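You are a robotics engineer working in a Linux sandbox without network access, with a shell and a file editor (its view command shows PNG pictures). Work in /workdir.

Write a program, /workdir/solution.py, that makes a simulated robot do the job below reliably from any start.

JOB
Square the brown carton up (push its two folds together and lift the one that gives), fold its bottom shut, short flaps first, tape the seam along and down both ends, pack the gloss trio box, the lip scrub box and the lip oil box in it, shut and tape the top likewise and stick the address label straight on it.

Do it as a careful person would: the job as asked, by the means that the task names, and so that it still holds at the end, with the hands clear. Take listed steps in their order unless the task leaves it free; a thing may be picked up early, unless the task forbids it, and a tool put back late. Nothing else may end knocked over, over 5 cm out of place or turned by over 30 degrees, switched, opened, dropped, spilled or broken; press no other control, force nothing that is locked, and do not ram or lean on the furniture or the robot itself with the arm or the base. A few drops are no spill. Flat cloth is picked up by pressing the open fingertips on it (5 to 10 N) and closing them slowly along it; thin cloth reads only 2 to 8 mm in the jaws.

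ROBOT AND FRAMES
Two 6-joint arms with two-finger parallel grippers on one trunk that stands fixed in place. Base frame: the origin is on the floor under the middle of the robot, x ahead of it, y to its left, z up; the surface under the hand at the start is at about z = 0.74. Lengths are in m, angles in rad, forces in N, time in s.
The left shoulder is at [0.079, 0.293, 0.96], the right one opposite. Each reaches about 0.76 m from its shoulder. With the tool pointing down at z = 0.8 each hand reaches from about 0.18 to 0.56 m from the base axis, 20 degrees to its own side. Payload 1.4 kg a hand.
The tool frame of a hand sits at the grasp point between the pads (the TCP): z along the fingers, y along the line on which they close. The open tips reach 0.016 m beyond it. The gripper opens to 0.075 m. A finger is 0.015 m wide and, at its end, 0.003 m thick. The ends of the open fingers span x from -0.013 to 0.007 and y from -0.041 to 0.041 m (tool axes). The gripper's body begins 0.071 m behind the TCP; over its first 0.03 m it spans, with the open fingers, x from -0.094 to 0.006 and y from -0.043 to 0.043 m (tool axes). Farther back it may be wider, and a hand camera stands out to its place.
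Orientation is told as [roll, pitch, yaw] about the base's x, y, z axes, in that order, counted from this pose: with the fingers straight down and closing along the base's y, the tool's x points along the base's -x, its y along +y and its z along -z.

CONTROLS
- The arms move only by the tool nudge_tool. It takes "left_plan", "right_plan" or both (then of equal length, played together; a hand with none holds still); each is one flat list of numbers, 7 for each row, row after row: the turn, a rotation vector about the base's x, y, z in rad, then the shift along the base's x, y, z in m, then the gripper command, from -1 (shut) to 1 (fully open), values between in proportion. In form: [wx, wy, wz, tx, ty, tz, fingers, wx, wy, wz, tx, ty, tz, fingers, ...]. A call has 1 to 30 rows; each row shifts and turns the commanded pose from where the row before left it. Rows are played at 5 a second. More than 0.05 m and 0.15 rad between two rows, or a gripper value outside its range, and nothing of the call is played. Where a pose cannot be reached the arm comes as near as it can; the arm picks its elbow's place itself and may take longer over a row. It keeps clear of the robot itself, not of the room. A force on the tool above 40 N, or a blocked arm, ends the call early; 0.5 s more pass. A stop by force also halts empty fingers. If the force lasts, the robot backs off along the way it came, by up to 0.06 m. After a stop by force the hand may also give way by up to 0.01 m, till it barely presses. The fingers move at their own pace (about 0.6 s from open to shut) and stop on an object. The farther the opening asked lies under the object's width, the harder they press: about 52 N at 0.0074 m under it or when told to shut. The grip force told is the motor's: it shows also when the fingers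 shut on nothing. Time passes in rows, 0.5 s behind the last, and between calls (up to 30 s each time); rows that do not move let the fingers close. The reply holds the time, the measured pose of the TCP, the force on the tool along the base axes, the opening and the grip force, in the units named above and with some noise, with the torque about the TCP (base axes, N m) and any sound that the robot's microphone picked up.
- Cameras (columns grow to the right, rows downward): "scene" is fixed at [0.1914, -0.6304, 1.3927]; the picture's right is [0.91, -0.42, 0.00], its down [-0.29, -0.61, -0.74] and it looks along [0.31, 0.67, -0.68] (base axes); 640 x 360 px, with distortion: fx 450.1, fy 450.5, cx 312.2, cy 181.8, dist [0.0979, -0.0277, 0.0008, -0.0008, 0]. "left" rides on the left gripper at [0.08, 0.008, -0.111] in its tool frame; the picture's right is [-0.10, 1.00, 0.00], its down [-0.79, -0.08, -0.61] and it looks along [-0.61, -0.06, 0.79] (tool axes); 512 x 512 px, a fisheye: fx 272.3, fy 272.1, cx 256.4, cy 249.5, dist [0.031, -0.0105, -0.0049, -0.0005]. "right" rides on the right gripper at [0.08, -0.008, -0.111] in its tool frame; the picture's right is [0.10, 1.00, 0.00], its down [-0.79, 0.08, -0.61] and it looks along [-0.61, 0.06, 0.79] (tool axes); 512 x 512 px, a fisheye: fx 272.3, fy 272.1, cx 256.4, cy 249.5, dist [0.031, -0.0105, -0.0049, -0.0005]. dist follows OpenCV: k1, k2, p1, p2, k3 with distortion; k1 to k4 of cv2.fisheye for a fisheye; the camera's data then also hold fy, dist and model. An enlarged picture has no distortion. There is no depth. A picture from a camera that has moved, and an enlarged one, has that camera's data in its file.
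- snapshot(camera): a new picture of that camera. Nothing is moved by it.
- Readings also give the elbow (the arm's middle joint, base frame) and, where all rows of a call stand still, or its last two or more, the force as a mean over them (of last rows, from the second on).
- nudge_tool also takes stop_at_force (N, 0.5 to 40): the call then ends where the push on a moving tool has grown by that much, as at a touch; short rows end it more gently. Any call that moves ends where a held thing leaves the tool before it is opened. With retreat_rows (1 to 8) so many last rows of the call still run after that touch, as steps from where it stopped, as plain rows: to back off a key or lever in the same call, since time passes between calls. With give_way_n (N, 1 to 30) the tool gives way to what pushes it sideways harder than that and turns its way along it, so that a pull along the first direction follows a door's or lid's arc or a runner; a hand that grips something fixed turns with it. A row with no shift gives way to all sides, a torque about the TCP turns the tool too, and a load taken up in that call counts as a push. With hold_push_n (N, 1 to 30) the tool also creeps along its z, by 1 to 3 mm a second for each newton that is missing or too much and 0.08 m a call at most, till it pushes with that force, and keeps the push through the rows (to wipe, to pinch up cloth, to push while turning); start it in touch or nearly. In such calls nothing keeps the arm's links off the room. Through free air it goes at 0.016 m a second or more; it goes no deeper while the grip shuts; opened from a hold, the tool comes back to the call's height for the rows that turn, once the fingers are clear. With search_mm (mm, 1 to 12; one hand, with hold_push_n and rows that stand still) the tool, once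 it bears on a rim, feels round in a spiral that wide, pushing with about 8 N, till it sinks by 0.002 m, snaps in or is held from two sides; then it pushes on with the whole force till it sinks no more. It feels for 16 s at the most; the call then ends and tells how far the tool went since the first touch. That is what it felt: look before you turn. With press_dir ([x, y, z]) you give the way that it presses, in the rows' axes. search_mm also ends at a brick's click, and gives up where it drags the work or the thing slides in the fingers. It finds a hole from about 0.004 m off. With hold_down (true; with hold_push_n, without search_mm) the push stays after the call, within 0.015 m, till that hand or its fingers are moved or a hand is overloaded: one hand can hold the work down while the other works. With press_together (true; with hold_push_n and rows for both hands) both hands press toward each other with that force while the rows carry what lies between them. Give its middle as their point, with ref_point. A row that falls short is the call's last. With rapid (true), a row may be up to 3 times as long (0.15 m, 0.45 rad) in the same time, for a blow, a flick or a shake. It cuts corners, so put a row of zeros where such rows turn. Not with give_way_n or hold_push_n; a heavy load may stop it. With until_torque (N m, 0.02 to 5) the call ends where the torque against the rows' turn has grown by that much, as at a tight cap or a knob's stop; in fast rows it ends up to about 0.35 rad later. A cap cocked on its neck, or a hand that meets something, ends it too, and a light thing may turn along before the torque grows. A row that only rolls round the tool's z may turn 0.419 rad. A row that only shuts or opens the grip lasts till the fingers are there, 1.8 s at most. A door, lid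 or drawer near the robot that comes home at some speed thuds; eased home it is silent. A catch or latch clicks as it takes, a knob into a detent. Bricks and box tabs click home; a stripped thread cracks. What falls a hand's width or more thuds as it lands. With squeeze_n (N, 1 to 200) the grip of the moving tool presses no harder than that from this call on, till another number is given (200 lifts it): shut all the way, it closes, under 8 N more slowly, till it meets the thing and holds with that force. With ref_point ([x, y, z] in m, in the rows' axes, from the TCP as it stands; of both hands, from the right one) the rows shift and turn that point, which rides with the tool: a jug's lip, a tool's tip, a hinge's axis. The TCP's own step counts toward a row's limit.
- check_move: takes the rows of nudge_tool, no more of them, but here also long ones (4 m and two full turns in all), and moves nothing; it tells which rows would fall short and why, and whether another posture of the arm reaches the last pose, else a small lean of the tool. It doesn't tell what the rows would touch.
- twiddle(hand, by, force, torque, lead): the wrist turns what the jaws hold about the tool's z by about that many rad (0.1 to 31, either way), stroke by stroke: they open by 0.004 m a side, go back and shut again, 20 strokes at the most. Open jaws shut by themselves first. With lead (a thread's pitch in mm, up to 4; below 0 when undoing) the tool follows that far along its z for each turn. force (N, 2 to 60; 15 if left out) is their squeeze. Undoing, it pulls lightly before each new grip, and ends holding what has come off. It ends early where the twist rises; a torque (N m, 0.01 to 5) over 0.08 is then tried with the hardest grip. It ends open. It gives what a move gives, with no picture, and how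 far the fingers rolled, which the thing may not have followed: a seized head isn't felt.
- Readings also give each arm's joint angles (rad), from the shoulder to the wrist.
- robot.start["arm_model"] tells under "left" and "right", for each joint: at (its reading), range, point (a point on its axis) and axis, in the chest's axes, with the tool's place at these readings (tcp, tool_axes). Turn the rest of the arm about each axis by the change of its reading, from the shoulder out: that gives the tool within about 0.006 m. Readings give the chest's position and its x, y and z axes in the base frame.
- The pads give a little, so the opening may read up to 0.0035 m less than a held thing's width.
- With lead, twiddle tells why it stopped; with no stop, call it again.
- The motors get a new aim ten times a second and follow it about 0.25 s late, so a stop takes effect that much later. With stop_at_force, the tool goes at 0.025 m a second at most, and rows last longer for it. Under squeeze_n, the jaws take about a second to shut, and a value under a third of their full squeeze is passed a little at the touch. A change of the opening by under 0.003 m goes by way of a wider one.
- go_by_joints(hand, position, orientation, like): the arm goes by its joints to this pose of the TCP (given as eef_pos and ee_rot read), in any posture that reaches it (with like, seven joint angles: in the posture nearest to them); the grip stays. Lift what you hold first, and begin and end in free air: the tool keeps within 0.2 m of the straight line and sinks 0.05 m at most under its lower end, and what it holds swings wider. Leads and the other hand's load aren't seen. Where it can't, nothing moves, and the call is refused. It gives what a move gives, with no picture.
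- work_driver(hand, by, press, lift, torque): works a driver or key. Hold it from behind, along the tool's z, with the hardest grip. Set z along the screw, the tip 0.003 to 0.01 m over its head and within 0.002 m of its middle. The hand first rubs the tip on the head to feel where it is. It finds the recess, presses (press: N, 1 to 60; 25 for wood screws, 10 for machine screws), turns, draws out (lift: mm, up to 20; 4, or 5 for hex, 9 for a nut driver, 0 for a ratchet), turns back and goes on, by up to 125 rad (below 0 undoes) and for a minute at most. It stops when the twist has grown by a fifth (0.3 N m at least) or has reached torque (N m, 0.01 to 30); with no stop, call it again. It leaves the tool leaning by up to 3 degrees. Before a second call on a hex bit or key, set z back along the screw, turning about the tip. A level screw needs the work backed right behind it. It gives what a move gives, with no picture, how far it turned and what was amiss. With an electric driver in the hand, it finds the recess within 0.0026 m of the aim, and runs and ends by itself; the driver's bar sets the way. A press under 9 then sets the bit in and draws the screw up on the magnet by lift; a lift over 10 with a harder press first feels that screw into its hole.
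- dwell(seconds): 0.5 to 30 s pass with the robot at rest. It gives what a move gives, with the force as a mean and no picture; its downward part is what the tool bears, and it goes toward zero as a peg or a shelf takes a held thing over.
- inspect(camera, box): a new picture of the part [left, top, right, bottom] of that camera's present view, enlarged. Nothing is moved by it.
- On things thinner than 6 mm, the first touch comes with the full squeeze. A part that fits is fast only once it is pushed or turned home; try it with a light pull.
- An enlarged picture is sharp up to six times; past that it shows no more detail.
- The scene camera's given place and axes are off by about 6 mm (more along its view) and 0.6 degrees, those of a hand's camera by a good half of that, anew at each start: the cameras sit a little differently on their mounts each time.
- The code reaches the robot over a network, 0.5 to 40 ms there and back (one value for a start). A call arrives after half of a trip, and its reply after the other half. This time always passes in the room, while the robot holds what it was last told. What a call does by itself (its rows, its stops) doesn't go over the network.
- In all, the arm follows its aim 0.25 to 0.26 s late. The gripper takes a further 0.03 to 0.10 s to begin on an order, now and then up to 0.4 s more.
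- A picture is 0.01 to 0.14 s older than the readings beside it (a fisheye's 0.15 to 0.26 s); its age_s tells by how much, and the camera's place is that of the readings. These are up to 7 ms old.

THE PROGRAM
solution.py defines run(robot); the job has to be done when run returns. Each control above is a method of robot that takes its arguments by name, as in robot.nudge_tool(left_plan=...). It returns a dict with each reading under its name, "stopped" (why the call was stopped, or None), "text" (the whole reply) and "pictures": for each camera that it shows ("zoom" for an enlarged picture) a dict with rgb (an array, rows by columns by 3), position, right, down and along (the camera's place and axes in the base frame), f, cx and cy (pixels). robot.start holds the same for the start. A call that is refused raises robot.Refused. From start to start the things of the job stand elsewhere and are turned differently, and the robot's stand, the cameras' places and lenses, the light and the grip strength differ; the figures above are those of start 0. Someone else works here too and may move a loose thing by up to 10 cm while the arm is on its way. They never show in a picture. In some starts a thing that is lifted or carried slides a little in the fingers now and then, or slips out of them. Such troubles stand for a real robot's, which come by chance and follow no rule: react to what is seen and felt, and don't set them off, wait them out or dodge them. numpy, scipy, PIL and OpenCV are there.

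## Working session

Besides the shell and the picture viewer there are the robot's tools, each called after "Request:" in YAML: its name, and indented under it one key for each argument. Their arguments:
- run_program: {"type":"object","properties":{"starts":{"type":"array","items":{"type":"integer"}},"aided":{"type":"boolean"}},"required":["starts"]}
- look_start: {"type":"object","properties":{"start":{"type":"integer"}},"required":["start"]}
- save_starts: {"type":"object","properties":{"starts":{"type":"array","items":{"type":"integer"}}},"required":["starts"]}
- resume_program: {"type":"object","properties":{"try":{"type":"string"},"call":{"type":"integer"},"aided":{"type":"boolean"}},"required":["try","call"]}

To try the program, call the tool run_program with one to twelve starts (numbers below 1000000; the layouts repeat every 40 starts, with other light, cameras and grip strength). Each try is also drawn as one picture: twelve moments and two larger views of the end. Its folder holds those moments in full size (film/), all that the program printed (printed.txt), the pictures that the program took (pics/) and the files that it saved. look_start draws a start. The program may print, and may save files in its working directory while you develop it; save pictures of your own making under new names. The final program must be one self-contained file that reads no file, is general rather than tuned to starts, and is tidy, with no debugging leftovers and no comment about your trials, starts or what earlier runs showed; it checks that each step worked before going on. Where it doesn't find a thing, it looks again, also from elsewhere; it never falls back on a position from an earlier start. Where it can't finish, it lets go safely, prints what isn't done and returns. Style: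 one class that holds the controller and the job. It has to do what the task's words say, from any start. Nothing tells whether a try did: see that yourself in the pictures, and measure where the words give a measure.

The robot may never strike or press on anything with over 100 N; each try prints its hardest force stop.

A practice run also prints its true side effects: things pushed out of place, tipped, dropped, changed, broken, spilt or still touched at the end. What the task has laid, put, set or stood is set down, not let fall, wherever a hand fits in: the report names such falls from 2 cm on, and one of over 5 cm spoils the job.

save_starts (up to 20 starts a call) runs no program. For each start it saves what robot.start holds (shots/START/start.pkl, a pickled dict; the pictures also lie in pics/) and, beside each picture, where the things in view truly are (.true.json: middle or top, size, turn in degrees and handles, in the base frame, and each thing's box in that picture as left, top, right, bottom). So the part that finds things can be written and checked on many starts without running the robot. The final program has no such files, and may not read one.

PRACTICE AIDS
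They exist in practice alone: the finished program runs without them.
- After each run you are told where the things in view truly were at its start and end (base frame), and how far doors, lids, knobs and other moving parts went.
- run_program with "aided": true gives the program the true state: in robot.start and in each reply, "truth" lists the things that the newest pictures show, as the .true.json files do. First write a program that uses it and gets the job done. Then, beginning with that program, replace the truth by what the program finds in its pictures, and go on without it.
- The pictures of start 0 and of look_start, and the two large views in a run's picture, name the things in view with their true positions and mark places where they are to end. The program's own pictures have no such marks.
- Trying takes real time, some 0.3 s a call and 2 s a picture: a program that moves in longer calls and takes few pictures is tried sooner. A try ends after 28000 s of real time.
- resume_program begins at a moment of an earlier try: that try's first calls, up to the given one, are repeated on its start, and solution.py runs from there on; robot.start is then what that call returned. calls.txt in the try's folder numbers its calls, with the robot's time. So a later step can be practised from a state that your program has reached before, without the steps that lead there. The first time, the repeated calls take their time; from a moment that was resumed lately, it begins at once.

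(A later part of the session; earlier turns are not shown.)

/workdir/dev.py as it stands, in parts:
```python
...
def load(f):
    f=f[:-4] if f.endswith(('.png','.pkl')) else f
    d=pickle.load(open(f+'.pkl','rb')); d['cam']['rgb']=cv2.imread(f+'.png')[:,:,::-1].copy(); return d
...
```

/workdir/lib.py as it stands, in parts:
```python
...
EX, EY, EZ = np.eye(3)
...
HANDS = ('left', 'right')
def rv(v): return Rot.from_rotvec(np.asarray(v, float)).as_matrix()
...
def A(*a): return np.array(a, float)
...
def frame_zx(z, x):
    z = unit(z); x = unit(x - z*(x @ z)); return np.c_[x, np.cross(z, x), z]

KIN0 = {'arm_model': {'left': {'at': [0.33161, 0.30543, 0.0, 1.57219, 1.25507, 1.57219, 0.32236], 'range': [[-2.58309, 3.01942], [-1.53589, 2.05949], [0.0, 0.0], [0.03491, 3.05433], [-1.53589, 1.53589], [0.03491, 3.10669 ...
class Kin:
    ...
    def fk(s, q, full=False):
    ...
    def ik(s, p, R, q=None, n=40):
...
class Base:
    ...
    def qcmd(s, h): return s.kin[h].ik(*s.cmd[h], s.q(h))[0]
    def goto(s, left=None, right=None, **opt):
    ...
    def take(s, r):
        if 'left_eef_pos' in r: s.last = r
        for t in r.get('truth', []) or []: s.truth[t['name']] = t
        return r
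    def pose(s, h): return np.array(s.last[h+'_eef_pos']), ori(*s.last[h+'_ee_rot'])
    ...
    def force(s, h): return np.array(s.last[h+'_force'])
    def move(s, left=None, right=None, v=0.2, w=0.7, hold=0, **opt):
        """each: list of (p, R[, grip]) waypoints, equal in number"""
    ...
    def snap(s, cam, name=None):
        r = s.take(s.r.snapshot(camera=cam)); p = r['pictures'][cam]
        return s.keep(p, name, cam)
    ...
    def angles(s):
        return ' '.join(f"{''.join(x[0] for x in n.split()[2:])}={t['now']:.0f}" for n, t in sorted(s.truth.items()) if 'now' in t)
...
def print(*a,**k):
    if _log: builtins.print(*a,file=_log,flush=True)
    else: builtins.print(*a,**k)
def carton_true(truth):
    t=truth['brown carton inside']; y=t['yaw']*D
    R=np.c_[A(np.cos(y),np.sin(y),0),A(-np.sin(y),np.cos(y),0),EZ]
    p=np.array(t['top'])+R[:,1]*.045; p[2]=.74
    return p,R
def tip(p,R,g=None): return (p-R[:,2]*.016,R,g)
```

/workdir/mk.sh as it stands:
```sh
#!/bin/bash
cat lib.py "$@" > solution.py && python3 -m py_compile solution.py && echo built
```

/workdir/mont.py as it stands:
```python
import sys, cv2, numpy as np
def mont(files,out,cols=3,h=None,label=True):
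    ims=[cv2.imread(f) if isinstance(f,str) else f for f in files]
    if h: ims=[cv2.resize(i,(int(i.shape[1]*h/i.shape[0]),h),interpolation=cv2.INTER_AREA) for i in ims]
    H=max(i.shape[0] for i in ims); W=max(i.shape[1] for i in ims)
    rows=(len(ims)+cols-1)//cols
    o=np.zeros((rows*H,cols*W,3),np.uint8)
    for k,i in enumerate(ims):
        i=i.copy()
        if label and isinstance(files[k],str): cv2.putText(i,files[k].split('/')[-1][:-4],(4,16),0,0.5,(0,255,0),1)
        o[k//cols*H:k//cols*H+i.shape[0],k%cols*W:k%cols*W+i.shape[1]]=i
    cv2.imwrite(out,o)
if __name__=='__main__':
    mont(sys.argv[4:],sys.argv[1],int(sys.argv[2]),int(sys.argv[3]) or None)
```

```bash
cd /workdir; R=$(ls -d runs/* | tail -1); cut -c1-170 $R/log.txt; python3 mont.py v/a.png 4 400 $R/[0-9]*.png
```

```text
[-0.0392 -0.3726 -0.9272] [ 0.06    0.5704 -0.8192] [-0.1045 -0.9945  0.    ]
above t=3.0 l p[0.4566 0.0924 0.8198] err[-6.9  2.9  5. ] rerr[1.3 1.1 0.8] F[-7.4  2.5  0.3] g0.0001
above t=3.0 r p[ 0.4084 -0.3476  0.8383] err[-9.1  0.6  5.2] rerr[-0.9  1.5 -0.7] F[-4.7  1.9  0.4] g0.0
down t=5.2 l p[0.471  0.0841 0.7663] err[ 8.6  4.5 15.5] rerr[ 0.4 -1.4  0.6] F[2.5 0.3 1.6] g0.0001
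down t=5.2 r p[ 0.4174 -0.3422  0.7769] err[-0.6  1.1 25.8] rerr[ 1.   0.2 -0.5] F[-2.  -0.6  8.8] g0.0
in t=6.9 l p[0.4637 0.0734 0.7613] err[ 2.5  5.8 10.5] rerr[ 0.4 -0.7 -0.1] F[-3.9  1.3  2. ] g0.0001
in t=6.9 r p[ 0.4219 -0.3313  0.7719] err[ 2.5 -1.  18.8] rerr[ 1.1 -0.9 -0. ] F[-0.3 -0.9  6.5] g0.0
    bbf=0 btf=0 bw=178 fbf=0 ftf=0 lbf=0 ltf=0 lw=2 rbf=-0 rtf=-0 rw=2 {'name': 'brown carton inside', 'top': [0.404, -0.046, 0.823], 'size': [0.208, 0.148], 'yaw': -96.0
push 0.005 t=8.0 l p[0.4624 0.0711 0.7606] err[1.5 5.9 9.8] rerr[ 0.5 -0.5 -0.1] F[-4.5  3.   2.4] g0.0001
push 0.005 t=8.0 r p[ 0.4237 -0.3273  0.7698] err[ 3.8 -1.9 15.7] rerr[ 1.  -1.2 -0.1] F[-0.5 -1.2  5.6] g0.0
    bbf=0 btf=0 bw=178 fbf=0 ftf=0 lbf=0 ltf=0 lw=2 rbf=-0 rtf=-0 rw=2 {'name': 'brown carton inside', 'top': [0.404, -0.046, 0.823], 'size': [0.208, 0.148], 'yaw': -96.0
push 0.01 t=9.1 l p[0.4613 0.0693 0.7604] err[0.6 6.6 9.6] rerr[ 0.6 -0.4 -0. ] F[-4.7  2.6  2.3] g0.0001
push 0.01 t=9.1 r p[ 0.4248 -0.3225  0.7673] err[ 4.4 -2.1 13.2] rerr[ 0.8 -1.4 -0. ] F[-0.4 -1.5  4.5] g0.0
    bbf=0 btf=0 bw=178 fbf=0 ftf=0 lbf=0 ltf=0 lw=2 rbf=-0 rtf=-0 rw=2 {'name': 'brown carton inside', 'top': [0.404, -0.046, 0.823], 'size': [0.208, 0.148], 'yaw': -96.0
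push 0.015 t=10.2 l p[0.46   0.0668 0.76  ] err[-0.4  6.6  9.2] rerr[ 0.6 -0.2 -0. ] F[-6.9  3.1  2. ] g0.0001
push 0.015 t=10.2 r p[ 0.4257 -0.3191  0.7657] err[ 4.8 -3.7 11.6] rerr[ 0.7 -1.5 -0. ] F[ 0.9 -2.1  4.4] g0.0
    bbf=0 btf=0 bw=178 fbf=0 ftf=0 lbf=0 ltf=0 lw=2 rbf=-0 rtf=-0 rw=2 {'name': 'brown carton inside', 'top': [0.404, -0.047, 0.825], 'size': [0.208, 0.148], 'yaw': -96.0
arc 5 t=11.4 l p[0.46   0.0666 0.76  ] err[-0.4  6.4  9.2] rerr[ 0.6 -0.2 -0. ] F[-6.8  3.7  1.4] g0.0001
arc 5 t=11.4 r p[ 0.4246 -0.319   0.7665] err[ 4.  -0.9  0.3] rerr[ 0.7 -1.2 -0. ] F[1.1 0.1 1.1] g0.0
    bbf=0 btf=0 bw=178 fbf=0 ftf=0 lbf=0 ltf=0 lw=2 rbf=-0 rtf=-0 rw=2 {'name': 'brown carton inside', 'top': [0.404, -0.047, 0.825], 'size': [0.208, 0.148], 'yaw': -96.0
arc 10 t=12.5 l p[0.4601 0.0665 0.7599] err[-0.3  6.3  9.1] rerr[ 0.6 -0.2 -0.1] F[-5.9  3.   1.6] g0.0001
arc 10 t=12.5 r p[ 0.4232 -0.3186  0.7701] err[ 2.4 -1.9 -9.1] rerr[ 0.8 -0.8 -0. ] F[ 2.5 -1.5 -1.9] g0.0
    bbf=0 btf=0 bw=178 fbf=0 ftf=0 lbf=0 ltf=0 lw=2 rbf=-0 rtf=-0 rw=2 {'name': 'brown carton inside', 'top': [0.404, -0.046, 0.823], 'size': [0.208, 0.148], 'yaw': -96.0
arc 15 t=13.6 l p[0.4601 0.0663 0.7599] err[-0.3  6.1  9.1] rerr[ 0.6 -0.3 -0.1] F[-5.7  3.   1. ] g0.0001
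arc 15 t=13.6 r p[ 0.421  -0.3155  0.7792] err[ -0.1  -1.4 -12.7] rerr[ 0.9  0.  -0. ] F[ 1.9 -1.3 -1.4] g0.0
    bbf=0 btf=0 bw=178 fbf=0 ftf=0 lbf=0 ltf=0 lw=2 rbf=-0 rtf=-0 rw=2 {'name': 'brown carton inside', 'top': [0.404, -0.046, 0.823], 'size': [0.208, 0.148], 'yaw': -96.0
arc 20 t=14.9 l p[0.4603 0.0664 0.76  ] err[-0.1  6.2  9.2] rerr[ 0.5 -0.2 -0.1] F[-5.6  3.1  2. ] g0.0001
arc 20 t=14.9 r p[ 0.4217 -0.3132  0.7931] err[  0.2  -2.8 -11.3] rerr[ 0.8 -0.3  0.1] F[ 3.  -2.  -2.4] g0.0
    bbf=0 btf=0 bw=178 fbf=0 ftf=0 lbf=0 ltf=0 lw=2 rbf=-0 rtf=-0 rw=2 {'name': 'brown carton inside', 'top': [0.404, -0.046, 0.823], 'size': [0.208, 0.148], 'yaw': -96.0
arc 30 t=16.4 l p[0.4604 0.0662 0.7599] err[-0.   6.   9.1] rerr[ 0.5 -0.2 -0.1] F[-4.9  2.7  2.5] g0.0001
arc 30 t=16.4 r p[ 0.421  -0.3021  0.8152] err[ -1.6  -2.2 -12.9] rerr[0.8 0.3 0.1] F[ 1.  -1.9 -2.3] g0.0
    bbf=0 btf=0 bw=178 fbf=0 ftf=0 lbf=0 ltf=0 lw=2 rbf=-0 rtf=-0 rw=2 {'name': 'brown carton inside', 'top': [0.404, -0.046, 0.823], 'size': [0.208, 0.148], 'yaw': -96.0
arc 45 t=18.1 l p[0.4604 0.066  0.7599] err[-0.   5.8  9.1] rerr[ 0.5 -0.2 -0.1] F[-4.8  2.2  1.6] g0.0001
arc 45 t=18.1 r p[ 0.4206 -0.2784  0.8443] err[ -4.4  -1.6 -14.9] rerr[0.7 1.1 0.2] F[-0.7 -0.3 -2.2] g0.0
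    bbf=0 btf=0 bw=178 fbf=0 ftf=0 lbf=0 ltf=0 lw=2 rbf=-0 rtf=-0 rw=2 {'name': 'brown carton inside', 'top': [0.404, -0.046, 0.823], 'size': [0.208, 0.148], 'yaw': -96.0
arc 60 t=20.0 l p[0.4603 0.0659 0.7599] err[-0.1  5.7  9.1] rerr[ 0.5 -0.2 -0.1] F[-5.2  2.2  1.7] g0.0001
arc 60 t=20.0 r p[ 0.4239 -0.2483  0.8666] err[ -4.3  -1.9 -16.4] rerr[0.5 1.3 0.3] F[ 0.  -0.8 -3.4] g0.0
    bbf=0 btf=0 bw=178 fbf=0 ftf=0 lbf=0 ltf=0 lw=2 rbf=-0 rtf=-0 rw=2 {'name': 'brown carton inside', 'top': [0.404, -0.046, 0.823], 'size': [0.208, 0.148], 'yaw': -96.0
arc 75 t=21.7 l p[0.4603 0.0657 0.7598] err[-0.1  5.5  9. ] rerr[ 0.5 -0.2 -0.1] F[-5.6  1.5  1.4] g0.0001
arc 75 t=21.7 r p[ 0.4238 -0.2127  0.8817] err[ -8.1  -2.  -16.3] rerr[0.6 2.2 0.4] F[ 0.3 -1.1 -2.7] g0.0
    bbf=0 btf=0 bw=178 fbf=0 ftf=0 lbf=0 ltf=0 lw=2 rbf=-0 rtf=-0 rw=2 {'name': 'brown carton inside', 'top': [0.404, -0.046, 0.823], 'size': [0.208, 0.148], 'yaw': -96.0
arc 90 t=23.4 l p[0.4604 0.0655 0.7598] err[-0.   5.3  9. ] rerr[ 0.4 -0.2 -0.2] F[-4.2  2.1  1.6] g0.0001
arc 90 t=23.4 r p[ 0.4242 -0.1747  0.8878] err[-11.8  -2.5 -15.3] rerr[0.6 3.6 0.4] F[ 1.1 -1.2 -1.8] g0.0
    bbf=0 btf=0 bw=178 fbf=0 ftf=0 lbf=0 ltf=0 lw=2 rbf=-0 rtf=-0 rw=2 {'name': 'brown carton inside', 'top': [0.404, -0.046, 0.823], 'size': [0.208, 0.148], 'yaw': -96.0
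arc 100 t=25.1 l p[0.4605 0.0649 0.7596] err[0.1 4.7 8.8] rerr[ 0.4 -0.2 -0.2] F[-4.8  2.2  2.3] g0.0001
arc 100 t=25.1 r p[ 0.4276 -0.149   0.8896] err[-11.1  -2.7 -11.2] rerr[0.5 2.9 0.5] F[-0.9 -0.3 -1.4] g0.0
    bbf=0 btf=0 bw=178 fbf=0 ftf=0 lbf=0 ltf=0 lw=2 rbf=-0 rtf=-0 rw=2 {'name': 'brown carton inside', 'top': [0.404, -0.046, 0.823], 'size': [0.208, 0.148], 'yaw': -96.0
back 90 t=26.6 l p[0.4605 0.0648 0.7596] err[0.1 4.6 8.8] rerr[ 0.4 -0.3 -0.2] F[-4.8  1.3  1.4] g0.0001
back 90 t=26.6 r p[ 0.4316 -0.1684  0.8892] err[ -4.4   3.8 -13.9] rerr[ 0.4  2.2 -0.1] F[-0.4  0.9 -2.1] g0.0
    bbf=0 btf=0 bw=178 fbf=0 ftf=0 lbf=0 ltf=0 lw=2 rbf=-0 rtf=-0 rw=2 {'name': 'brown carton inside', 'top': [0.404, -0.046, 0.823], 'size': [0.208, 0.148], 'yaw': -96.0
back 80 t=28.1 l p[0.4605 0.0646 0.7595] err[0.1 4.4 8.7] rerr[ 0.4 -0.3 -0.2] F[-4.7  2.8  2.1] g0.0001
back 80 t=28.1 r p[ 0.4312 -0.1943  0.8884] err[ -2.1   3.8 -12.4] rerr[ 0.1  1.8 -0.2] F[-0.4  0.9 -2. ] g0.0
    bbf=0 btf=0 bw=178 fbf=0 ftf=0 lbf=0 ltf=0 lw=2 rbf=-0 rtf=-0 rw=2 {'name': 'brown carton inside', 'top': [0.404, -0.046, 0.823], 'size': [0.208, 0.148], 'yaw': -96.0
back 70 t=29.6 l p[0.4606 0.0645 0.7595] err[0.2 4.3 8.7] rerr[ 0.4 -0.3 -0.2] F[-4.9  2.8  1.8] g0.0001
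back 70 t=29.6 r p[ 0.4323 -0.2202  0.8873] err[ 1.7  2.9 -6.8] rerr[-0.2  0.4 -0.2] F[ 2.5  1.7 -0.9] g0.0
    bbf=0 btf=0 bw=178 fbf=0 ftf=0 lbf=0 ltf=0 lw=2 rbf=-0 rtf=-0 rw=2 {'name': 'brown carton inside', 'top': [0.404, -0.046, 0.823], 'size': [0.208, 0.148], 'yaw': -96.0
back 60 t=31.2 l p[0.4607 0.0645 0.7594] err[0.3 4.3 8.6] rerr[ 0.4 -0.3 -0.2] F[-3.8  2.   2.4] g0.0001
back 60 t=31.2 r p[ 0.4345 -0.244   0.885 ] err[6.3 2.4 2. ] rerr[-0.4 -1.3 -0.2] F[1.5 1.4 0.7] g0.0
    bbf=0 btf=0 bw=178 fbf=0 ftf=0 lbf=0 ltf=0 lw=2 rbf=-0 rtf=-0 rw=2 {'name': 'brown carton inside', 'top': [0.404, -0.046, 0.823], 'size': [0.208, 0.148], 'yaw': -96.0
away t=32.5 l p[0.4607 0.0644 0.7594] err[0.3 4.2 8.6] rerr[ 0.4 -0.3 -0.2] F[-5.3  2.5  1.2] g0.0001
away t=32.5 r p[ 0.4225 -0.3558  0.9534] err[6.1 2.4 0.3] rerr[-0.3 -2.4 -1.4] F[-5.4  2.8 -1.4] g0.0
    bbf=0 btf=0 bw=178 fbf=0 ftf=0 lbf=0 ltf=0 lw=2 rbf=-0 rtf=-0 rw=2 {'name': 'brown carton inside', 'top': [0.404, -0.046, 0.823], 'size': [0.208, 0.148], 'yaw': -96.0
wait t=43.0 l p[0.4608 0.0638 0.759 ] err[0.4 3.6 8.2] rerr[ 0.4 -0.3 -0.3] F[-4.1  2.   0.7] g0.0001
wait t=43.0 r p[ 0.4173 -0.3548  0.9544] err[0.9 3.4 1.3] rerr[ 0.3 -1.2 -0.6] F[-5.3  3.  -1.1] g0.0
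    bbf=0 btf=0 bw=178 fbf=0 ftf=0 lbf=0 ltf=0 lw=2 rbf=-0 rtf=-0 rw=2 {'name': 'brown carton inside', 'top': [0.404, -0.046, 0.823], 'size': [0.208, 0.148], 'yaw': -96.0
```

View /workdir/v/a.png

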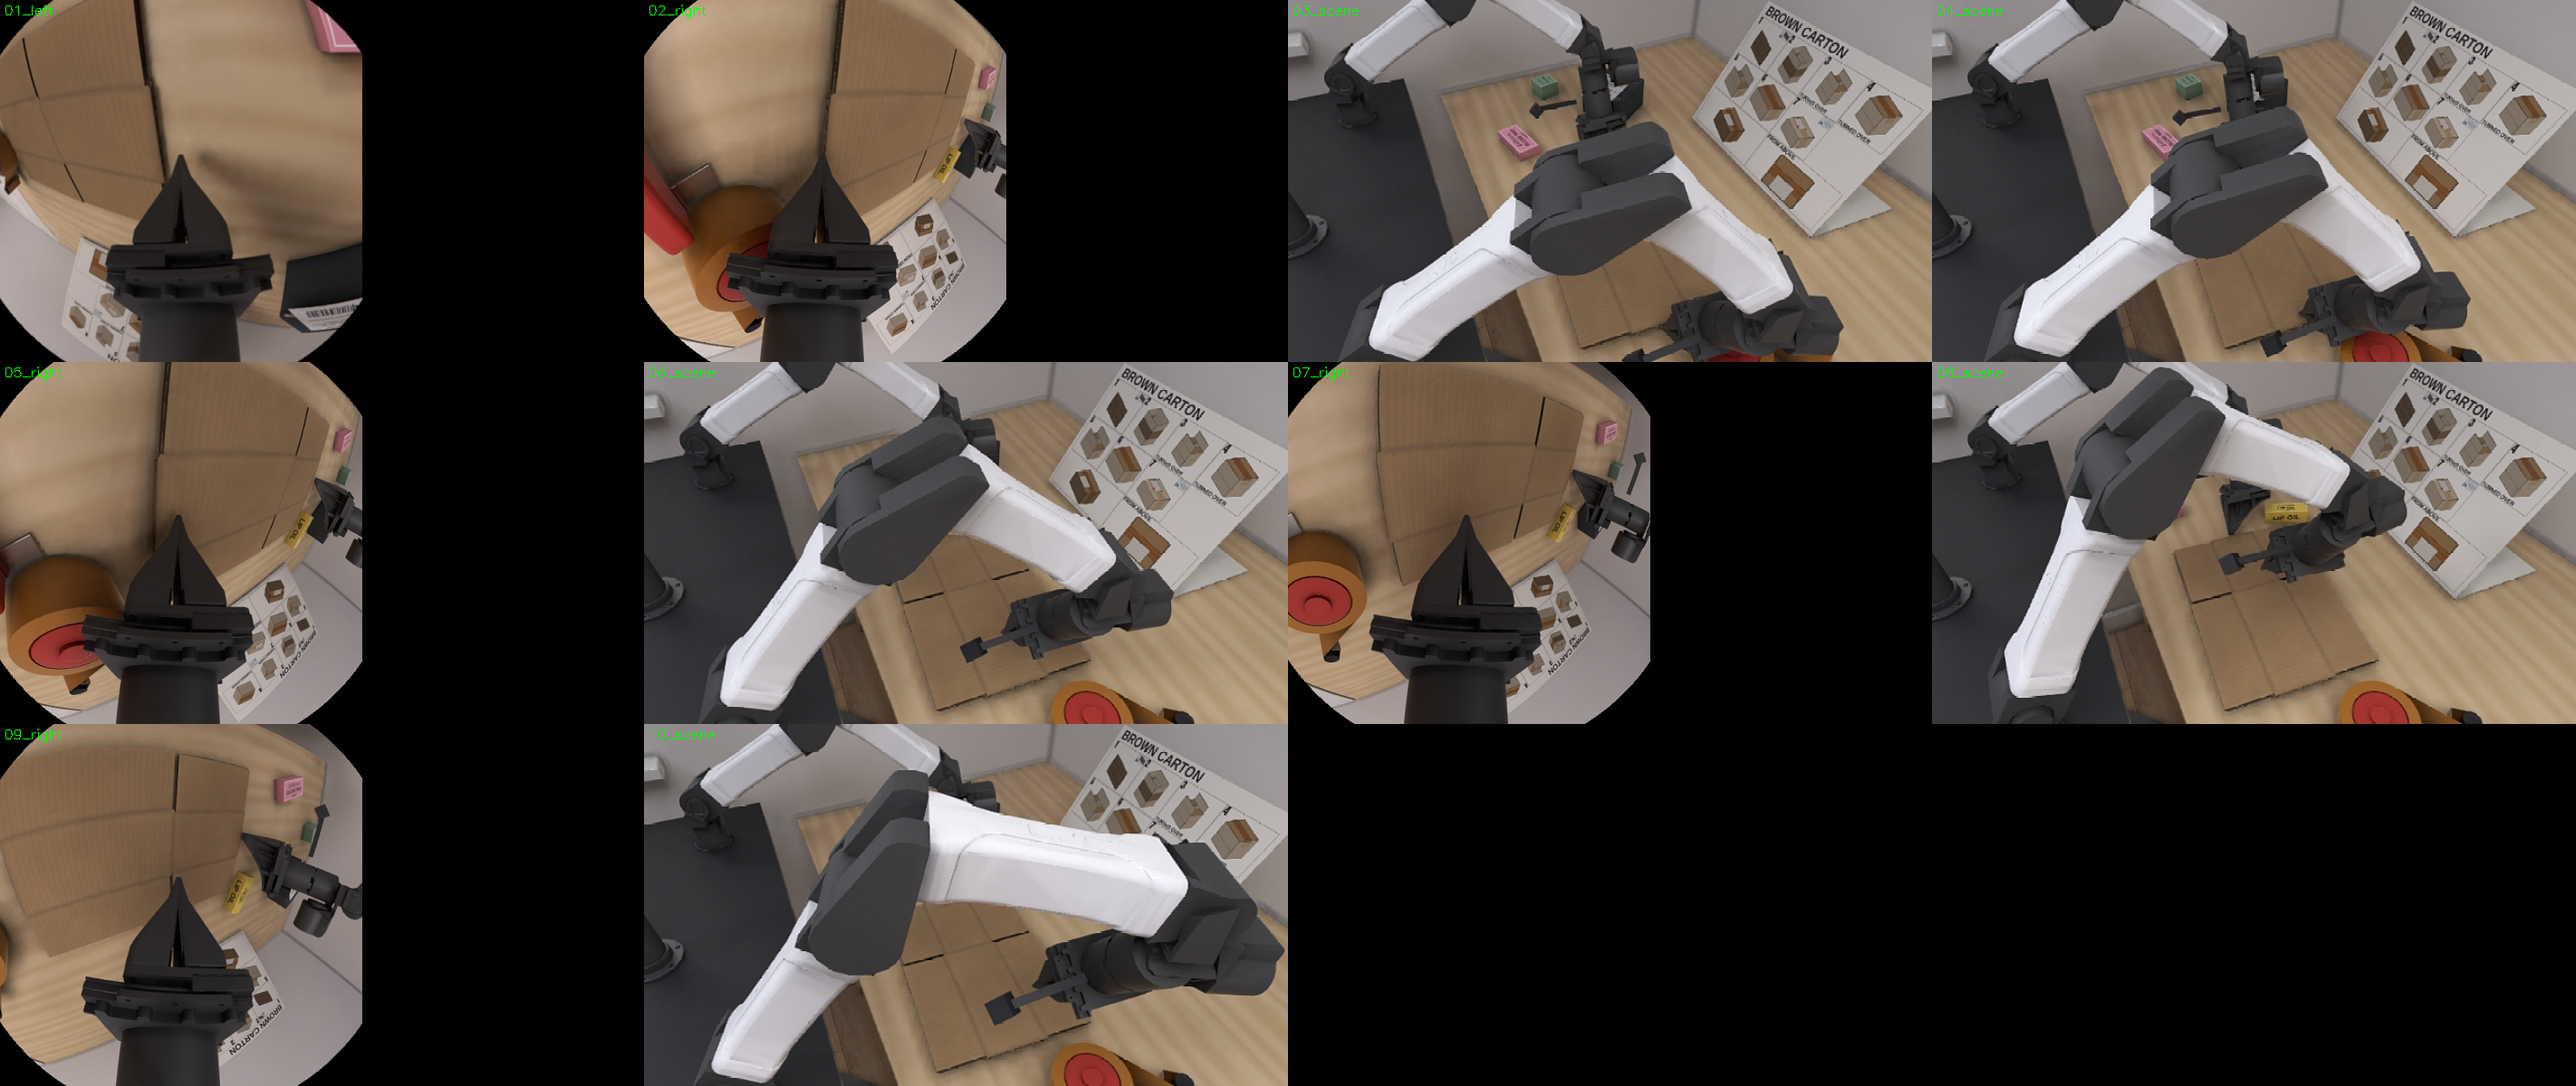

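```bash
cd /workdir; cat >> lib.py <<'EOF'
def brief(s,tag,hands=HANDS):
    o=tag+' '
    for h in hands:
        p,R=s.pose(h); o+=f"{h[0]}:{np.round(p,3)} e{np.round((p-s.cmd[h][0])*1e3).astype(int)} F{np.round(s.force(h)).astype(int)} "
    t=s.truth['brown carton inside']
    print(o, s.angles().replace('-0','0'), t['top'],t['yaw'])
EOF
cat > e3.py <<'EOF'
def run(robot):
    s=Base(robot)
    c,C=carton_true(s.truth); u,w=C[:,0],C[:,1]
    def P(a,b,z): return c+C@A(a,b,z)
    RL=rv(w*-22*D)@frame_zx(-EZ,-w); RR=rv(w*15*D)@frame_zx(-EZ,-w)
    s.goto(left=tip(P(-.135,0,.06),RL,-1),right=tip(P(.29,0,.08),RR,-1),hold=2)
    s.move(left=tip(P(-.125,0,-.015),RL),right=tip(P(.288,0,-.015),RR),v=.08,hold=2); brief(s,'down')
    for d in (0,.01,.02,.03):
        s.move(left=tip(P(-.113+d,0,-.015),RL),right=tip(P(.272-d,0,-.008),RR),v=.03,hold=2); brief(s,f'push {d}')
    s.snap('right')
    for a in (5,10,15,20,30,45,60,75,90,100):
        r=np.interp(a,[0,30,60],[.13,.135,.15]); RR=rv(w*np.interp(a,[5,45],[15,50])*D)@frame_zx(-EZ,-w)
        s.move(left=tip(P(-.113+np.interp(a,[10,45],[.03,.012]),0,-.015),RL),right=tip(P(.11+r*np.cos(a*D)+.003*np.sin(a*D),0,.008+r*np.sin(a*D)),RR),v=.04,hold=1); brief(s,f'arc {a}')
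        if a in (20,90): s.snap('right')
    for a in (90,80,70,60):
        s.move(right=tip(P(.11+r*np.cos(a*D)+.003*np.sin(a*D),0,r*np.sin(a*D)),RR),v=.04,hold=1); brief(s,f'back {a}')
    s.move(right=tip(P(.3,0,.2),RR)); brief(s,'away')
    s.take(robot.dwell(seconds=10)); brief(s,'wait')
    s.snap('right')
EOF
./mk.sh e3.py
```

```text
built
```

Request:
run_program:
  starts: [0]
  aided: true

```text
start 0: the program ran to its end; ended at 43 s after 26 calls; force stops 0; side effects: none; picture: runs/009_start0/film.png
truly, at the start (base frame, m): brown carton middle [0.449, -0.05, 0.742], turned -96.0 degrees; gloss trio box middle [0.356, 0.224, 0.753], turned 102.0 degrees; brown carton inside top [0.404, -0.046, 0.823], turned -96.0 degrees; lip scrub box middle [0.492, 0.42, 0.76], turned 102.0 degrees; lip oil box middle [0.598, 0.069, 0.756], turned -23.0 degrees; address label middle [0.602, 0.258, 0.815], turned -55.0 degrees; brown carton left bottom flap middle [0.365, -0.012, 0.748], turned to 0.0 degrees (shut 90.0, open 0.0); brown carton front bottom flap middle [0.358, -0.042, 0.742], turned to 0.0 degrees (shut 90.0, open 0.0); brown carton back bottom flap middle [0.342, -0.201, 0.751], turned to 0.0 degrees (shut 90.0, open 0.0); brown carton left wall middle [0.452, -0.02, 0.748], turned to 2.0 degrees (shut 90.0, open 0.0); brown carton right bottom flap middle [0.343, -0.231, 0.745], turned to -0.0 degrees (shut 90.0, open 0.0); brown carton back wall middle [0.433, -0.21, 0.751], turned to 178.0 degrees (shut 90.0, open 0.0); brown carton right wall middle [0.43, -0.24, 0.745], turned to 2.0 degrees (shut 90.0, open 0.0); brown carton left top flap middle [0.539, -0.029, 0.748], turned to 0.0 degrees (shut 90.0, open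 0.0); label feeder middle [0.623, 0.273, 0.777], turned -55.0 degrees; brown carton front top flap middle [0.54, -0.059, 0.742], turned to 0.0 degrees (shut 90.0, open 0.0)
truly, at the end (base frame, m): brown carton middle [0.454, -0.048, 0.742], turned -94.0 degrees; gloss trio box middle [0.356, 0.224, 0.753], turned 102.0 degrees; brown carton inside top [0.41, -0.045, 0.824], turned -94.0 degrees; lip scrub box middle [0.492, 0.42, 0.76], turned 102.0 degrees; lip oil box middle [0.598, 0.07, 0.756], turned -24.0 degrees; address label middle [0.602, 0.258, 0.815], turned -55.0 degrees; brown carton left wall middle [0.456, -0.018, 0.748], turned to 2.0 degrees (shut 90.0, open 0.0); brown carton left top flap middle [0.544, -0.025, 0.748], turned to 0.2 degrees (shut 90.0, open 0.0); brown carton left bottom flap middle [0.369, -0.011, 0.748], turned to 0.3 degrees (shut 90.0, open 0.0); brown carton front top flap middle [0.545, -0.055, 0.742], turned to 0.1 degrees (shut 90.0, open 0.0); brown carton front bottom flap middle [0.363, -0.041, 0.742], turned to -0.1 degrees (shut 90.0, open 0.0); red tape gun middle [0.439, -0.438, 0.769], turned 1.0 degrees; brown carton right wall middle [0.439, -0.238, 0.745], turned to 2.0 degrees (shut 90.0, open 0.0); brown carton back wall middle [0.442, -0.207, 0.751], turned to 178.0 degrees (shut 90.0, open 0.0); brown carton right bottom flap middle [0.352, -0.231, 0.745], turned to -0.1 degrees (shut 90.0, open 0.0); brown carton right top flap middle [0.526, -0.244, 0.745], turned to -0.0 degrees (shut 90.0, open 0.0)
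truly, parts that move: brown carton left bottom flap turns from 90 (shut) to 0 (open) degrees: 0 at the start, 0 to 0.3 on the way, 0.3 at the end; brown carton front bottom flap turns from 90 (shut) to 0 (open) degrees: 0 at the start, -0.1 to 0 on the way, -0.1 at the end; brown carton back bottom flap turns from 90 (shut) to 0 (open) degrees: 0 at the start, 0 to 0.1 on the way, 0.1 at the end; brown carton left wall turns from 90 (shut) to 0 (open) degrees: 2 at the start, 2 to 2 on the way, 2 at the end; brown carton right bottom flap turns from 90 (shut) to 0 (open) degrees: -0 at the start, -0.1 to -0 on the way, -0.1 at the end; brown carton back wall turns from 90 (shut) to 0 (open) degrees: 178 at the start, 178 to 178 on the way, 178 at the end; brown carton right wall turns from 90 (shut) to 0 (open) degrees: 2 at the start, 2 to 2 on the way, 2 at the end; brown carton left top flap turns from 90 (shut) to 0 (open) degrees: 0 at the start, 0 to 0.2 on the way, 0.2 at the end
```

```bash
cd /workdir; R=$(ls -d runs/* | tail -1); sed 's/bbf.*ltf=[-0-9]*//; s/rbf.*rw=[-0-9]*//' $R/log.txt; python3 mont.py v/a.png 4 400 $R/[0-9]*.png
```

```text
down l:[0.472 0.084 0.756] e[ 9  4 16] F[2 0 2] r:[ 0.42  -0.342  0.762] e[ 2  0 21] F[-1  0  8]   lw=2  [0.404, -0.046, 0.823] -96.0
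push 0 l:[0.467 0.075 0.753] e[ 6  7 13] F[-5  4  4] r:[ 0.422 -0.337  0.756] e[  2 -11   8] F[-1 -4  6]   lw=2  [0.404, -0.046, 0.823] -96.0
push 0.01 l:[0.466 0.071 0.753] e[ 6 13 13] F[-5  6  7] r:[ 0.422 -0.336  0.756] e[  1 -20   8] F[ 1 -6  8]   lw=2  [0.404, -0.046, 0.823] -96.0
push 0.02 l:[0.466 0.06  0.753] e[ 6 12 13] F[-8  5  5] r:[ 0.422 -0.334  0.755] e[  0 -29   8] F[ 1 -7  8]   lw=2  [0.404, -0.046, 0.823] -96.0
push 0.03 l:[0.465 0.052 0.753] e[ 7 14 14] F[-6  7  5] r:[ 0.423 -0.328  0.756] e[  0 -33   8] F[ 1 -8  6]   lw=2  [0.404, -0.053, 0.824] -96.0
arc 5 l:[0.465 0.052 0.753] e[ 7 14 14] F[-6  7  5] r:[ 0.422 -0.327  0.76 ] e[ -1 -33 -15] F[ 3 -8 -3]   lw=2  [0.404, -0.053, 0.824] -96.0
arc 10 l:[0.465 0.052 0.753] e[ 7 14 14] F[-6  7  5] r:[ 0.418 -0.328  0.767] e[ -5 -33 -19] F[ 1 -6 -3]   lw=2  [0.403, -0.05, 0.826] -96.0
arc 15 l:[0.465 0.052 0.753] e[ 7 12 14] F[-6  7  4] r:[ 0.416 -0.328  0.776] e[ -7 -33 -21] F[-1 -6 -3]   lw=2  [0.403, -0.048, 0.829] -97.0
arc 20 l:[0.465 0.053 0.753] e[ 7 10 14] F[-4  5  5] r:[ 0.415 -0.327  0.783] e[ -8 -34 -24] F[-1 -7 -3]   lw=2  [0.403, -0.046, 0.831] -97.0
arc 30 l:[0.466 0.054 0.754] e[ 7  6 14] F[1 4 5] r:[ 0.418 -0.326  0.802] e[ -6 -39 -27] F[-1 -9 -2]   lw=2  [0.404, -0.041, 0.836] -96.0
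arc 45 l:[0.468 0.061 0.753] e[ 8  5 13] F[3 2 6] r:[ 0.426 -0.315  0.836] e[  1 -40 -23] F[-3 -9  1]   lw=2  [0.409, -0.026, 0.845] -96.0
arc 60 l:[0.468 0.062 0.754] e[ 8  6 14] F[3 3 7] r:[ 0.435 -0.305  0.864] e[  7 -56 -24] F[  0 -16   1]   lw=2  [0.412, -0.018, 0.852] -94.0
arc 75 l:[0.469 0.065 0.754] e[ 9  9 14] F[3 3 6] r:[ 0.434 -0.22   0.896] e[ 2 -7 -7] F[ 5 -4  2]   lw=2  [0.414, 0.02, 0.871] -96.0
arc 90 l:[0.469 0.065 0.753] e[ 9  9 14] F[4 2 5] r:[ 0.441 -0.198  0.921] e[  5 -23  13] F[  2 -13   7]   lw=2  [0.416, 0.03, 0.874] -95.0
arc 100 l:[0.469 0.065 0.753] e[ 9 10 13] F[3 3 6] r:[ 0.451 -0.179  0.941] e[ 12 -30  35] F[  1 -18  14]   lw=2  [0.418, 0.038, 0.877] -94.0
back 90 l:[0.469 0.065 0.753] e[ 9  9 14] F[2 4 7] r:[ 0.451 -0.184  0.938] e[15 -9 38] F[-1 -9 11]   lw=2  [0.415, 0.036, 0.875] -94.0
back 80 l:[0.469 0.065 0.754] e[ 9  9 14] F[2 3 6] r:[ 0.442 -0.203  0.917] e[ 9 -2 19] F[ 0 -3  5]   lw=2  [0.414, 0.028, 0.873] -95.0
back 70 l:[0.469 0.065 0.754] e[ 9  9 14] F[3 4 7] r:[ 0.434 -0.224  0.898] e[3 2 7] F[-3  2  0]   lw=2  [0.413, 0.02, 0.87] -96.0
back 60 l:[0.469 0.065 0.754] e[ 9  9 14] F[3 3 6] r:[ 0.428 -0.246  0.884] e[0 3 4] F[-7  2  0]   lw=2  [0.412, 0.011, 0.866] -96.0
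   STOP None
   TXT right hand out of reach, approached as far as the arm can: row 4 (row 4: joint 4 at its end (1 is at the shoulder); short by 0.023 m and 0.0 rad)
away l:[0.469 0.064 0.754] e[ 9  8 14] F[2 3 6] r:[ 0.42  -0.342  0.943] e[0 0 0] F[-7  4 -2]   lw=2  [0.41, -0.045, 0.824] -94.0
wait l:[0.469 0.064 0.754] e[ 9  8 14] F[2 3 5] r:[ 0.419 -0.342  0.943] e[-1  0  0] F[-5  3 -1]   lw=2  [0.41, -0.045, 0.824] -94.0
```

View /workdir/v/a.png

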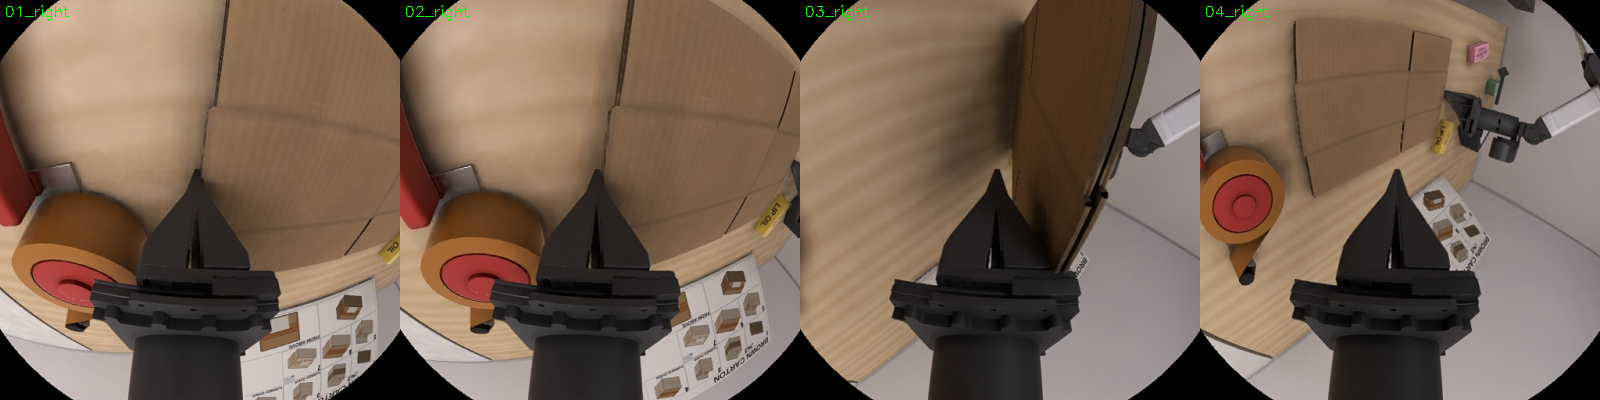

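```bash
cd /workdir; python3 -c "
from dev import *
rows=[]
for f in sorted(glob.glob('runs/00[5789]*/[0-9]*.pkl')):
    d=pickle.load(open(f,'rb')); L=d['last']
    if f.startswith('runs/009') and '04_' in f: continue
    for h in HANDS:
        k=Kin(KIN0,h); q=np.array(L[h+'_joint angles'])[Kin.J]; qc,e=k.ik(*d['cmd'][h],q)
        J=k.fk(q,True)[2]; tau=J.T@np.r_[L[h+'_force'],L[h+'_moment']]
        rows.append(np.r_[q-qc,tau])
rows=np.array(rows)
for j in range(6):
    x,y=rows[:,j],rows[:,6+j]; a=np.polyfit(x,y,1); print(j,a,'res',np.std(y-np.polyval(a,x)),'range',x.min()/D,x.max()/D)
"

```

```text
0 [57.3953  0.1129] res 0.43126322185705823 range -3.646311509466449 0.6783166121694928
1 [-0.1058  0.0762] res 0.8245547077238041 range -3.3041020625895663 2.2858950919802226
2 [72.4125 -0.2143] res 0.7078074439403427 range -1.7225471449343805 2.9447186516240276
3 [-5.393   0.4066] res 0.9467274430032435 range -2.3126844690814465 3.8626455284490544
4 [ 6.0437 -0.0305] res 0.16722690058313205 range -1.3016057525661122 9.125018312467118
5 [6.4574 0.0231] res 0.11430487148059476 range -2.4452481605122203 1.1247324691171152
```

```bash
cd /workdir; cat >> lib.py <<'EOF'
def jlog(s,tag):
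    for h in HANDS:
        q=s.q(h); J=s.kin[h].fk(q,True)[2]
        print('  J',h[0],np.round((q-s.qcmd(h))/D,1),np.round(J.T@np.r_[s.force(h),s.last[h+'_moment']],2))
EOF
cat > e3.py <<'EOF'
def run(robot):
    s=Base(robot)
    c,C=carton_true(s.truth); u,w=C[:,0],C[:,1]
    def P(a,b,z): return c+C@A(a,b,z)
    RL=rv(w*-30*D)@frame_zx(-EZ,-w); RR=rv(w*30*D)@frame_zx(-EZ,-w)
    s.goto(left=tip(P(-.14,0,.06),RL,-1),right=tip(P(.30,0,.08),RR,-1),hold=2)
    s.move(left=tip(P(-.135,0,-.015),RL),right=tip(P(.295,0,-.015),RR),v=.08,hold=2); brief(s,'down'); jlog(s,'')
    for d in (0,.02,.03,.04,.05,.06,.07,.08,.09):
        r=s.move(left=tip(P(-.113+d,0,-.015),RL),right=tip(P(.272-d,0,-.008 if d<.03 else .015),RR),v=.03,hold=2); brief(s,f'push {d}'); jlog(s,'')
        if r['stopped'] or s.truth['brown carton left wall']['now']>20: break
    s.snap('right'); s.snap('left')
EOF
./mk.sh e3.py
```

```text
built
```

Request:
run_program:
  starts: [26]
  aided: true

```text
start 26: the program ran to its end; ended at 19 s after 13 calls; force stops 0; side effects: parcel is still touched; parcel right is still touched; picture: runs/010_start26/film.png
truly, at the start (base frame, m): brown carton middle [0.428, -0.116, 0.742], turned -101.0 degrees; gloss trio box middle [0.338, 0.254, 0.753], turned 96.0 degrees; brown carton inside top [0.384, -0.107, 0.823], turned -101.0 degrees; lip scrub box middle [0.483, 0.357, 0.76], turned -58.0 degrees; lip oil box middle [0.317, 0.119, 0.756], turned 109.0 degrees; address label middle [0.579, 0.162, 0.815], turned -103.0 degrees; brown carton left bottom flap middle [0.348, -0.07, 0.748], turned to 0.0 degrees (shut 90.0, open 0.0); brown carton front bottom flap middle [0.338, -0.099, 0.742], turned to 0.0 degrees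 (shut 90.0, open 0.0); brown carton left wall middle [0.434, -0.086, 0.748], turned to 2.0 degrees (shut 90.0, open 0.0); brown carton back bottom flap middle [0.308, -0.256, 0.751], turned to 0.0 degrees (shut 90.0, open 0.0); brown carton back wall middle [0.398, -0.273, 0.751], turned to 178.0 degrees (shut 90.0, open 0.0); brown carton right bottom flap middle [0.307, -0.286, 0.745], turned to -0.0 degrees (shut 90.0, open 0.0); brown carton left top flap middle [0.52, -0.103, 0.748], turned to 0.0 degrees (shut 90.0, open 0.0); brown carton front top flap middle [0.518, -0.133, 0.742], turned to 0.0 degrees (shut 90.0, open 0.0); brown carton right wall middle [0.392, -0.303, 0.745], turned to 2.0 degrees (shut 90.0, open 0.0); label feeder middle [0.604, 0.156, 0.777], turned -103.0 degrees
truly, at the end (base frame, m): brown carton middle [0.429, -0.112, 0.742], turned -102.0 degrees; gloss trio box middle [0.338, 0.254, 0.753], turned 96.0 degrees; brown carton inside top [0.386, -0.102, 0.823], turned -102.0 degrees; lip scrub box middle [0.483, 0.357, 0.76], turned -58.0 degrees; lip oil box middle [0.317, 0.119, 0.756], turned 109.0 degrees; address label middle [0.579, 0.162, 0.815], turned -103.0 degrees; brown carton right wall middle [0.39, -0.298, 0.744], turned to 2.0 degrees (shut 90.0, open 0.0); brown carton left wall middle [0.435, -0.082, 0.748], turned to 2.0 degrees (shut 90.0, open 0.0); brown carton back wall middle [0.396, -0.268, 0.751], turned to 178.0 degrees (shut 90.0, open 0.0); brown carton left top flap middle [0.521, -0.1, 0.748], turned to 0.0 degrees (shut 90.0, open 0.0); brown carton right bottom flap middle [0.304, -0.279, 0.744], turned to -0.0 degrees (shut 90.0, open 0.0); brown carton left bottom flap middle [0.35, -0.064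, 0.748], turned to 0.0 degrees (shut 90.0, open 0.0); brown carton back top flap middle [0.485, -0.287, 0.751], turned to 0.0 degrees (shut 90.0, open 0.0); brown carton back bottom flap middle [0.307, -0.249, 0.751], turned to 0.0 degrees (shut 90.0, open 0.0); brown carton front bottom flap middle [0.34, -0.093, 0.742], turned to 0.0 degrees (shut 90.0, open 0.0); red tape gun middle [0.453, -0.576, 0.769], turned 21.0 degrees
truly, parts that move: brown carton left bottom flap turns from 90 (shut) to 0 (open) degrees: 0 at the start, 0 to 0 on the way, 0 at the end; brown carton front bottom flap turns from 90 (shut) to 0 (open) degrees: 0 at the start, 0 to 0 on the way, 0 at the end; brown carton left wall turns from 90 (shut) to 0 (open) degrees: 2 at the start, 2 to 2 on the way, 2 at the end; brown carton back bottom flap turns from 90 (shut) to 0 (open) degrees: 0 at the start, 0 to 0 on the way, 0 at the end; brown carton back wall turns from 90 (shut) to 0 (open) degrees: 178 at the start, 178 to 178 on the way, 178 at the end; brown carton right bottom flap turns from 90 (shut) to 0 (open) degrees: -0 at the start, -0 to -0 on the way, -0 at the end; brown carton left top flap turns from 90 (shut) to 0 (open) degrees: 0 at the start, 0 to 0 on the way, 0 at the end; brown carton front top flap turns from 90 (shut) to 0 (open) degrees: 0 at the start, 0 to 0 on the way, 0 at the end
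```

```bash
cd /workdir; R=$(ls -d runs/* | tail -1); sed 's/bbf.*ltf=[-0-9]*//; s/rbf.*rw=[-0-9]*//' $R/log.txt; python3 mont.py v/a.png 4 400 $R/[0-9]*.png
```

```text
down l:[0.462 0.03  0.756] e[ 6  5 17] F[0 2 6] r:[ 0.37  -0.419  0.754] e[-1 -6 15] F[ 0 -4  8]   lw=2  [0.384, -0.107, 0.823] -101.0
  J l [-0.7 -2.4  0.2  1.4  1.   0.5] [-0.85 -2.28 -0.88  0.3  -0.13  0.07]
  J r [-0.5 -2.3 -0.5  2.6  1.  -0.1] [-1.06 -2.75 -1.53  0.34  0.05  0.03]
push 0 l:[0.461 0.02  0.756] e[10 17 17] F[-6  8  6] r:[ 0.371 -0.416  0.755] e[ -3 -25   9] F[  1 -12   9]   lw=2  [0.384, -0.107, 0.823] -101.0
  J l [-1.8 -3.   1.2  1.4  1.2 -1. ] [-1.54 -1.17  1.45  2.03  0.1  -0.21]
  J r [-2.2 -1.2 -1.8  2.4  3.6 -1.4] [-3.47 -3.95 -3.45 -0.71  1.03 -0.31]
push 0.02 l:[ 0.459 -0.002  0.756] e[11 14 18] F[-7  8  5] r:[ 0.379 -0.401  0.755] e[  1 -30   9] F[  2 -11   8]   lw=2  [0.384, -0.107, 0.823] -101.0
  J l [-1.6 -3.2  1.4  0.9  1.5 -1. ] [-1.16 -0.6   1.73  2.06  0.05 -0.19]
  J r [-2.4 -1.3 -2.3  2.3  4.2 -1.8] [-3.17 -3.85 -3.5  -0.84  0.87 -0.31]
push 0.03 l:[ 0.459 -0.004  0.757] e[13 22 18] F[-7 10  6] r:[ 0.379 -0.381  0.756] e[ -1 -20 -13] F[ 3 -7 -3]   lw=2  [0.386, -0.102, 0.824] -102.0
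  J l [-2.4 -3.2  1.4  1.9  1.5 -1.9] [-1.98 -0.74  1.92  2.34  0.18 -0.34]
  J r [-1.5  1.7 -1.2 -1.   3.3 -1.9] [-2.03 -0.28 -2.06 -1.63  0.96 -0.39]
push 0.04 l:[ 0.458 -0.005  0.757] e[15 31 18] F[-7 12  7] r:[ 0.378 -0.38   0.756] e[ -5 -28 -13] F[ 3 -9 -2]   lw=2  [0.385, -0.102, 0.823] -102.0
  J l [-3.1 -3.3  1.2  3.4  2.3 -2.6] [-2.52 -0.86  2.02  2.56  0.3  -0.44]
  J r [-2.1  1.4 -0.9 -0.7  5.4 -2.4] [-2.69 -0.7  -2.23 -1.46  1.2  -0.41]
push 0.05 l:[ 0.458 -0.006  0.757] e[17 40 19] F[-7 15  9] r:[ 0.378 -0.379  0.756] e[ -6 -38 -13] F[  2 -12   0]   lw=2  [0.385, -0.102, 0.824] -102.0
  J l [-3.7 -3.2  0.4  5.3  3.6 -3. ] [-3.79 -1.82  1.71  2.83  0.61 -0.55]
  J r [-2.7  1.2 -1.3 -0.2  7.3 -3. ] [-3.69 -1.29 -2.62 -1.48  1.65 -0.57]
push 0.06 l:[ 0.458 -0.007  0.758] e[18 48 19] F[-6 16 10] r:[ 0.379 -0.378  0.756] e[ -7 -47 -13] F[  0 -14   1]   lw=2  [0.385, -0.102, 0.823] -102.0
  J l [-4.3 -4.1  2.   5.4  4.6 -3.4] [-4.35 -2.28  1.35  2.72  0.71 -0.61]
  J r [-3.2  0.9 -1.4  0.1  9.5 -3.5] [-4.4  -1.23 -2.17 -1.15  2.1  -0.67]
push 0.07 l:[ 0.458 -0.008  0.758] e[20 57 19] F[-7 18 11] r:[ 0.38  -0.378  0.756] e[ -8 -56 -13] F[  0 -17   2]   lw=2  [0.385, -0.102, 0.823] -102.0
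  J l [-4.8 -4.3  1.8  6.8  6.  -4. ] [-4.76 -2.15  1.93  3.41  0.85 -0.68]
  J r [-3.7  0.6 -1.5  0.3 11.6 -3.9] [-5.41 -1.89 -2.74 -1.3   2.55 -0.75]
push 0.08 l:[ 0.458 -0.009  0.758] e[22 66 19] F[-5 20 12] r:[ 0.38  -0.377  0.756] e[-10 -65 -13] F[ -1 -18   3]   lw=2  [0.386, -0.102, 0.823] -102.0
  J l [-5.3 -4.7  2.2  7.9  7.1 -4.4] [-6.01 -2.8   1.47  3.35  1.24 -0.81]
  J r [-4.4  0.5 -1.9  1.1 13.4 -4.8] [-5.75 -2.11 -2.7  -1.12  2.72 -0.83]
push 0.09 l:[ 0.458 -0.011  0.758] e[24 75 19] F[-6 22 13] r:[ 0.381 -0.376  0.756] e[-11 -74 -13] F[ -1 -20   5]   lw=2  [0.386, -0.102, 0.823] -102.0
  J l [-5.8 -4.8  2.1  9.4  8.3 -4.9] [-6.41 -2.88  1.72  3.83  1.41 -0.91]
  J r [-4.9  0.1 -1.6  1.3 15.6 -5.3] [-6.5  -2.56 -2.85 -1.05  3.15 -0.98]
```

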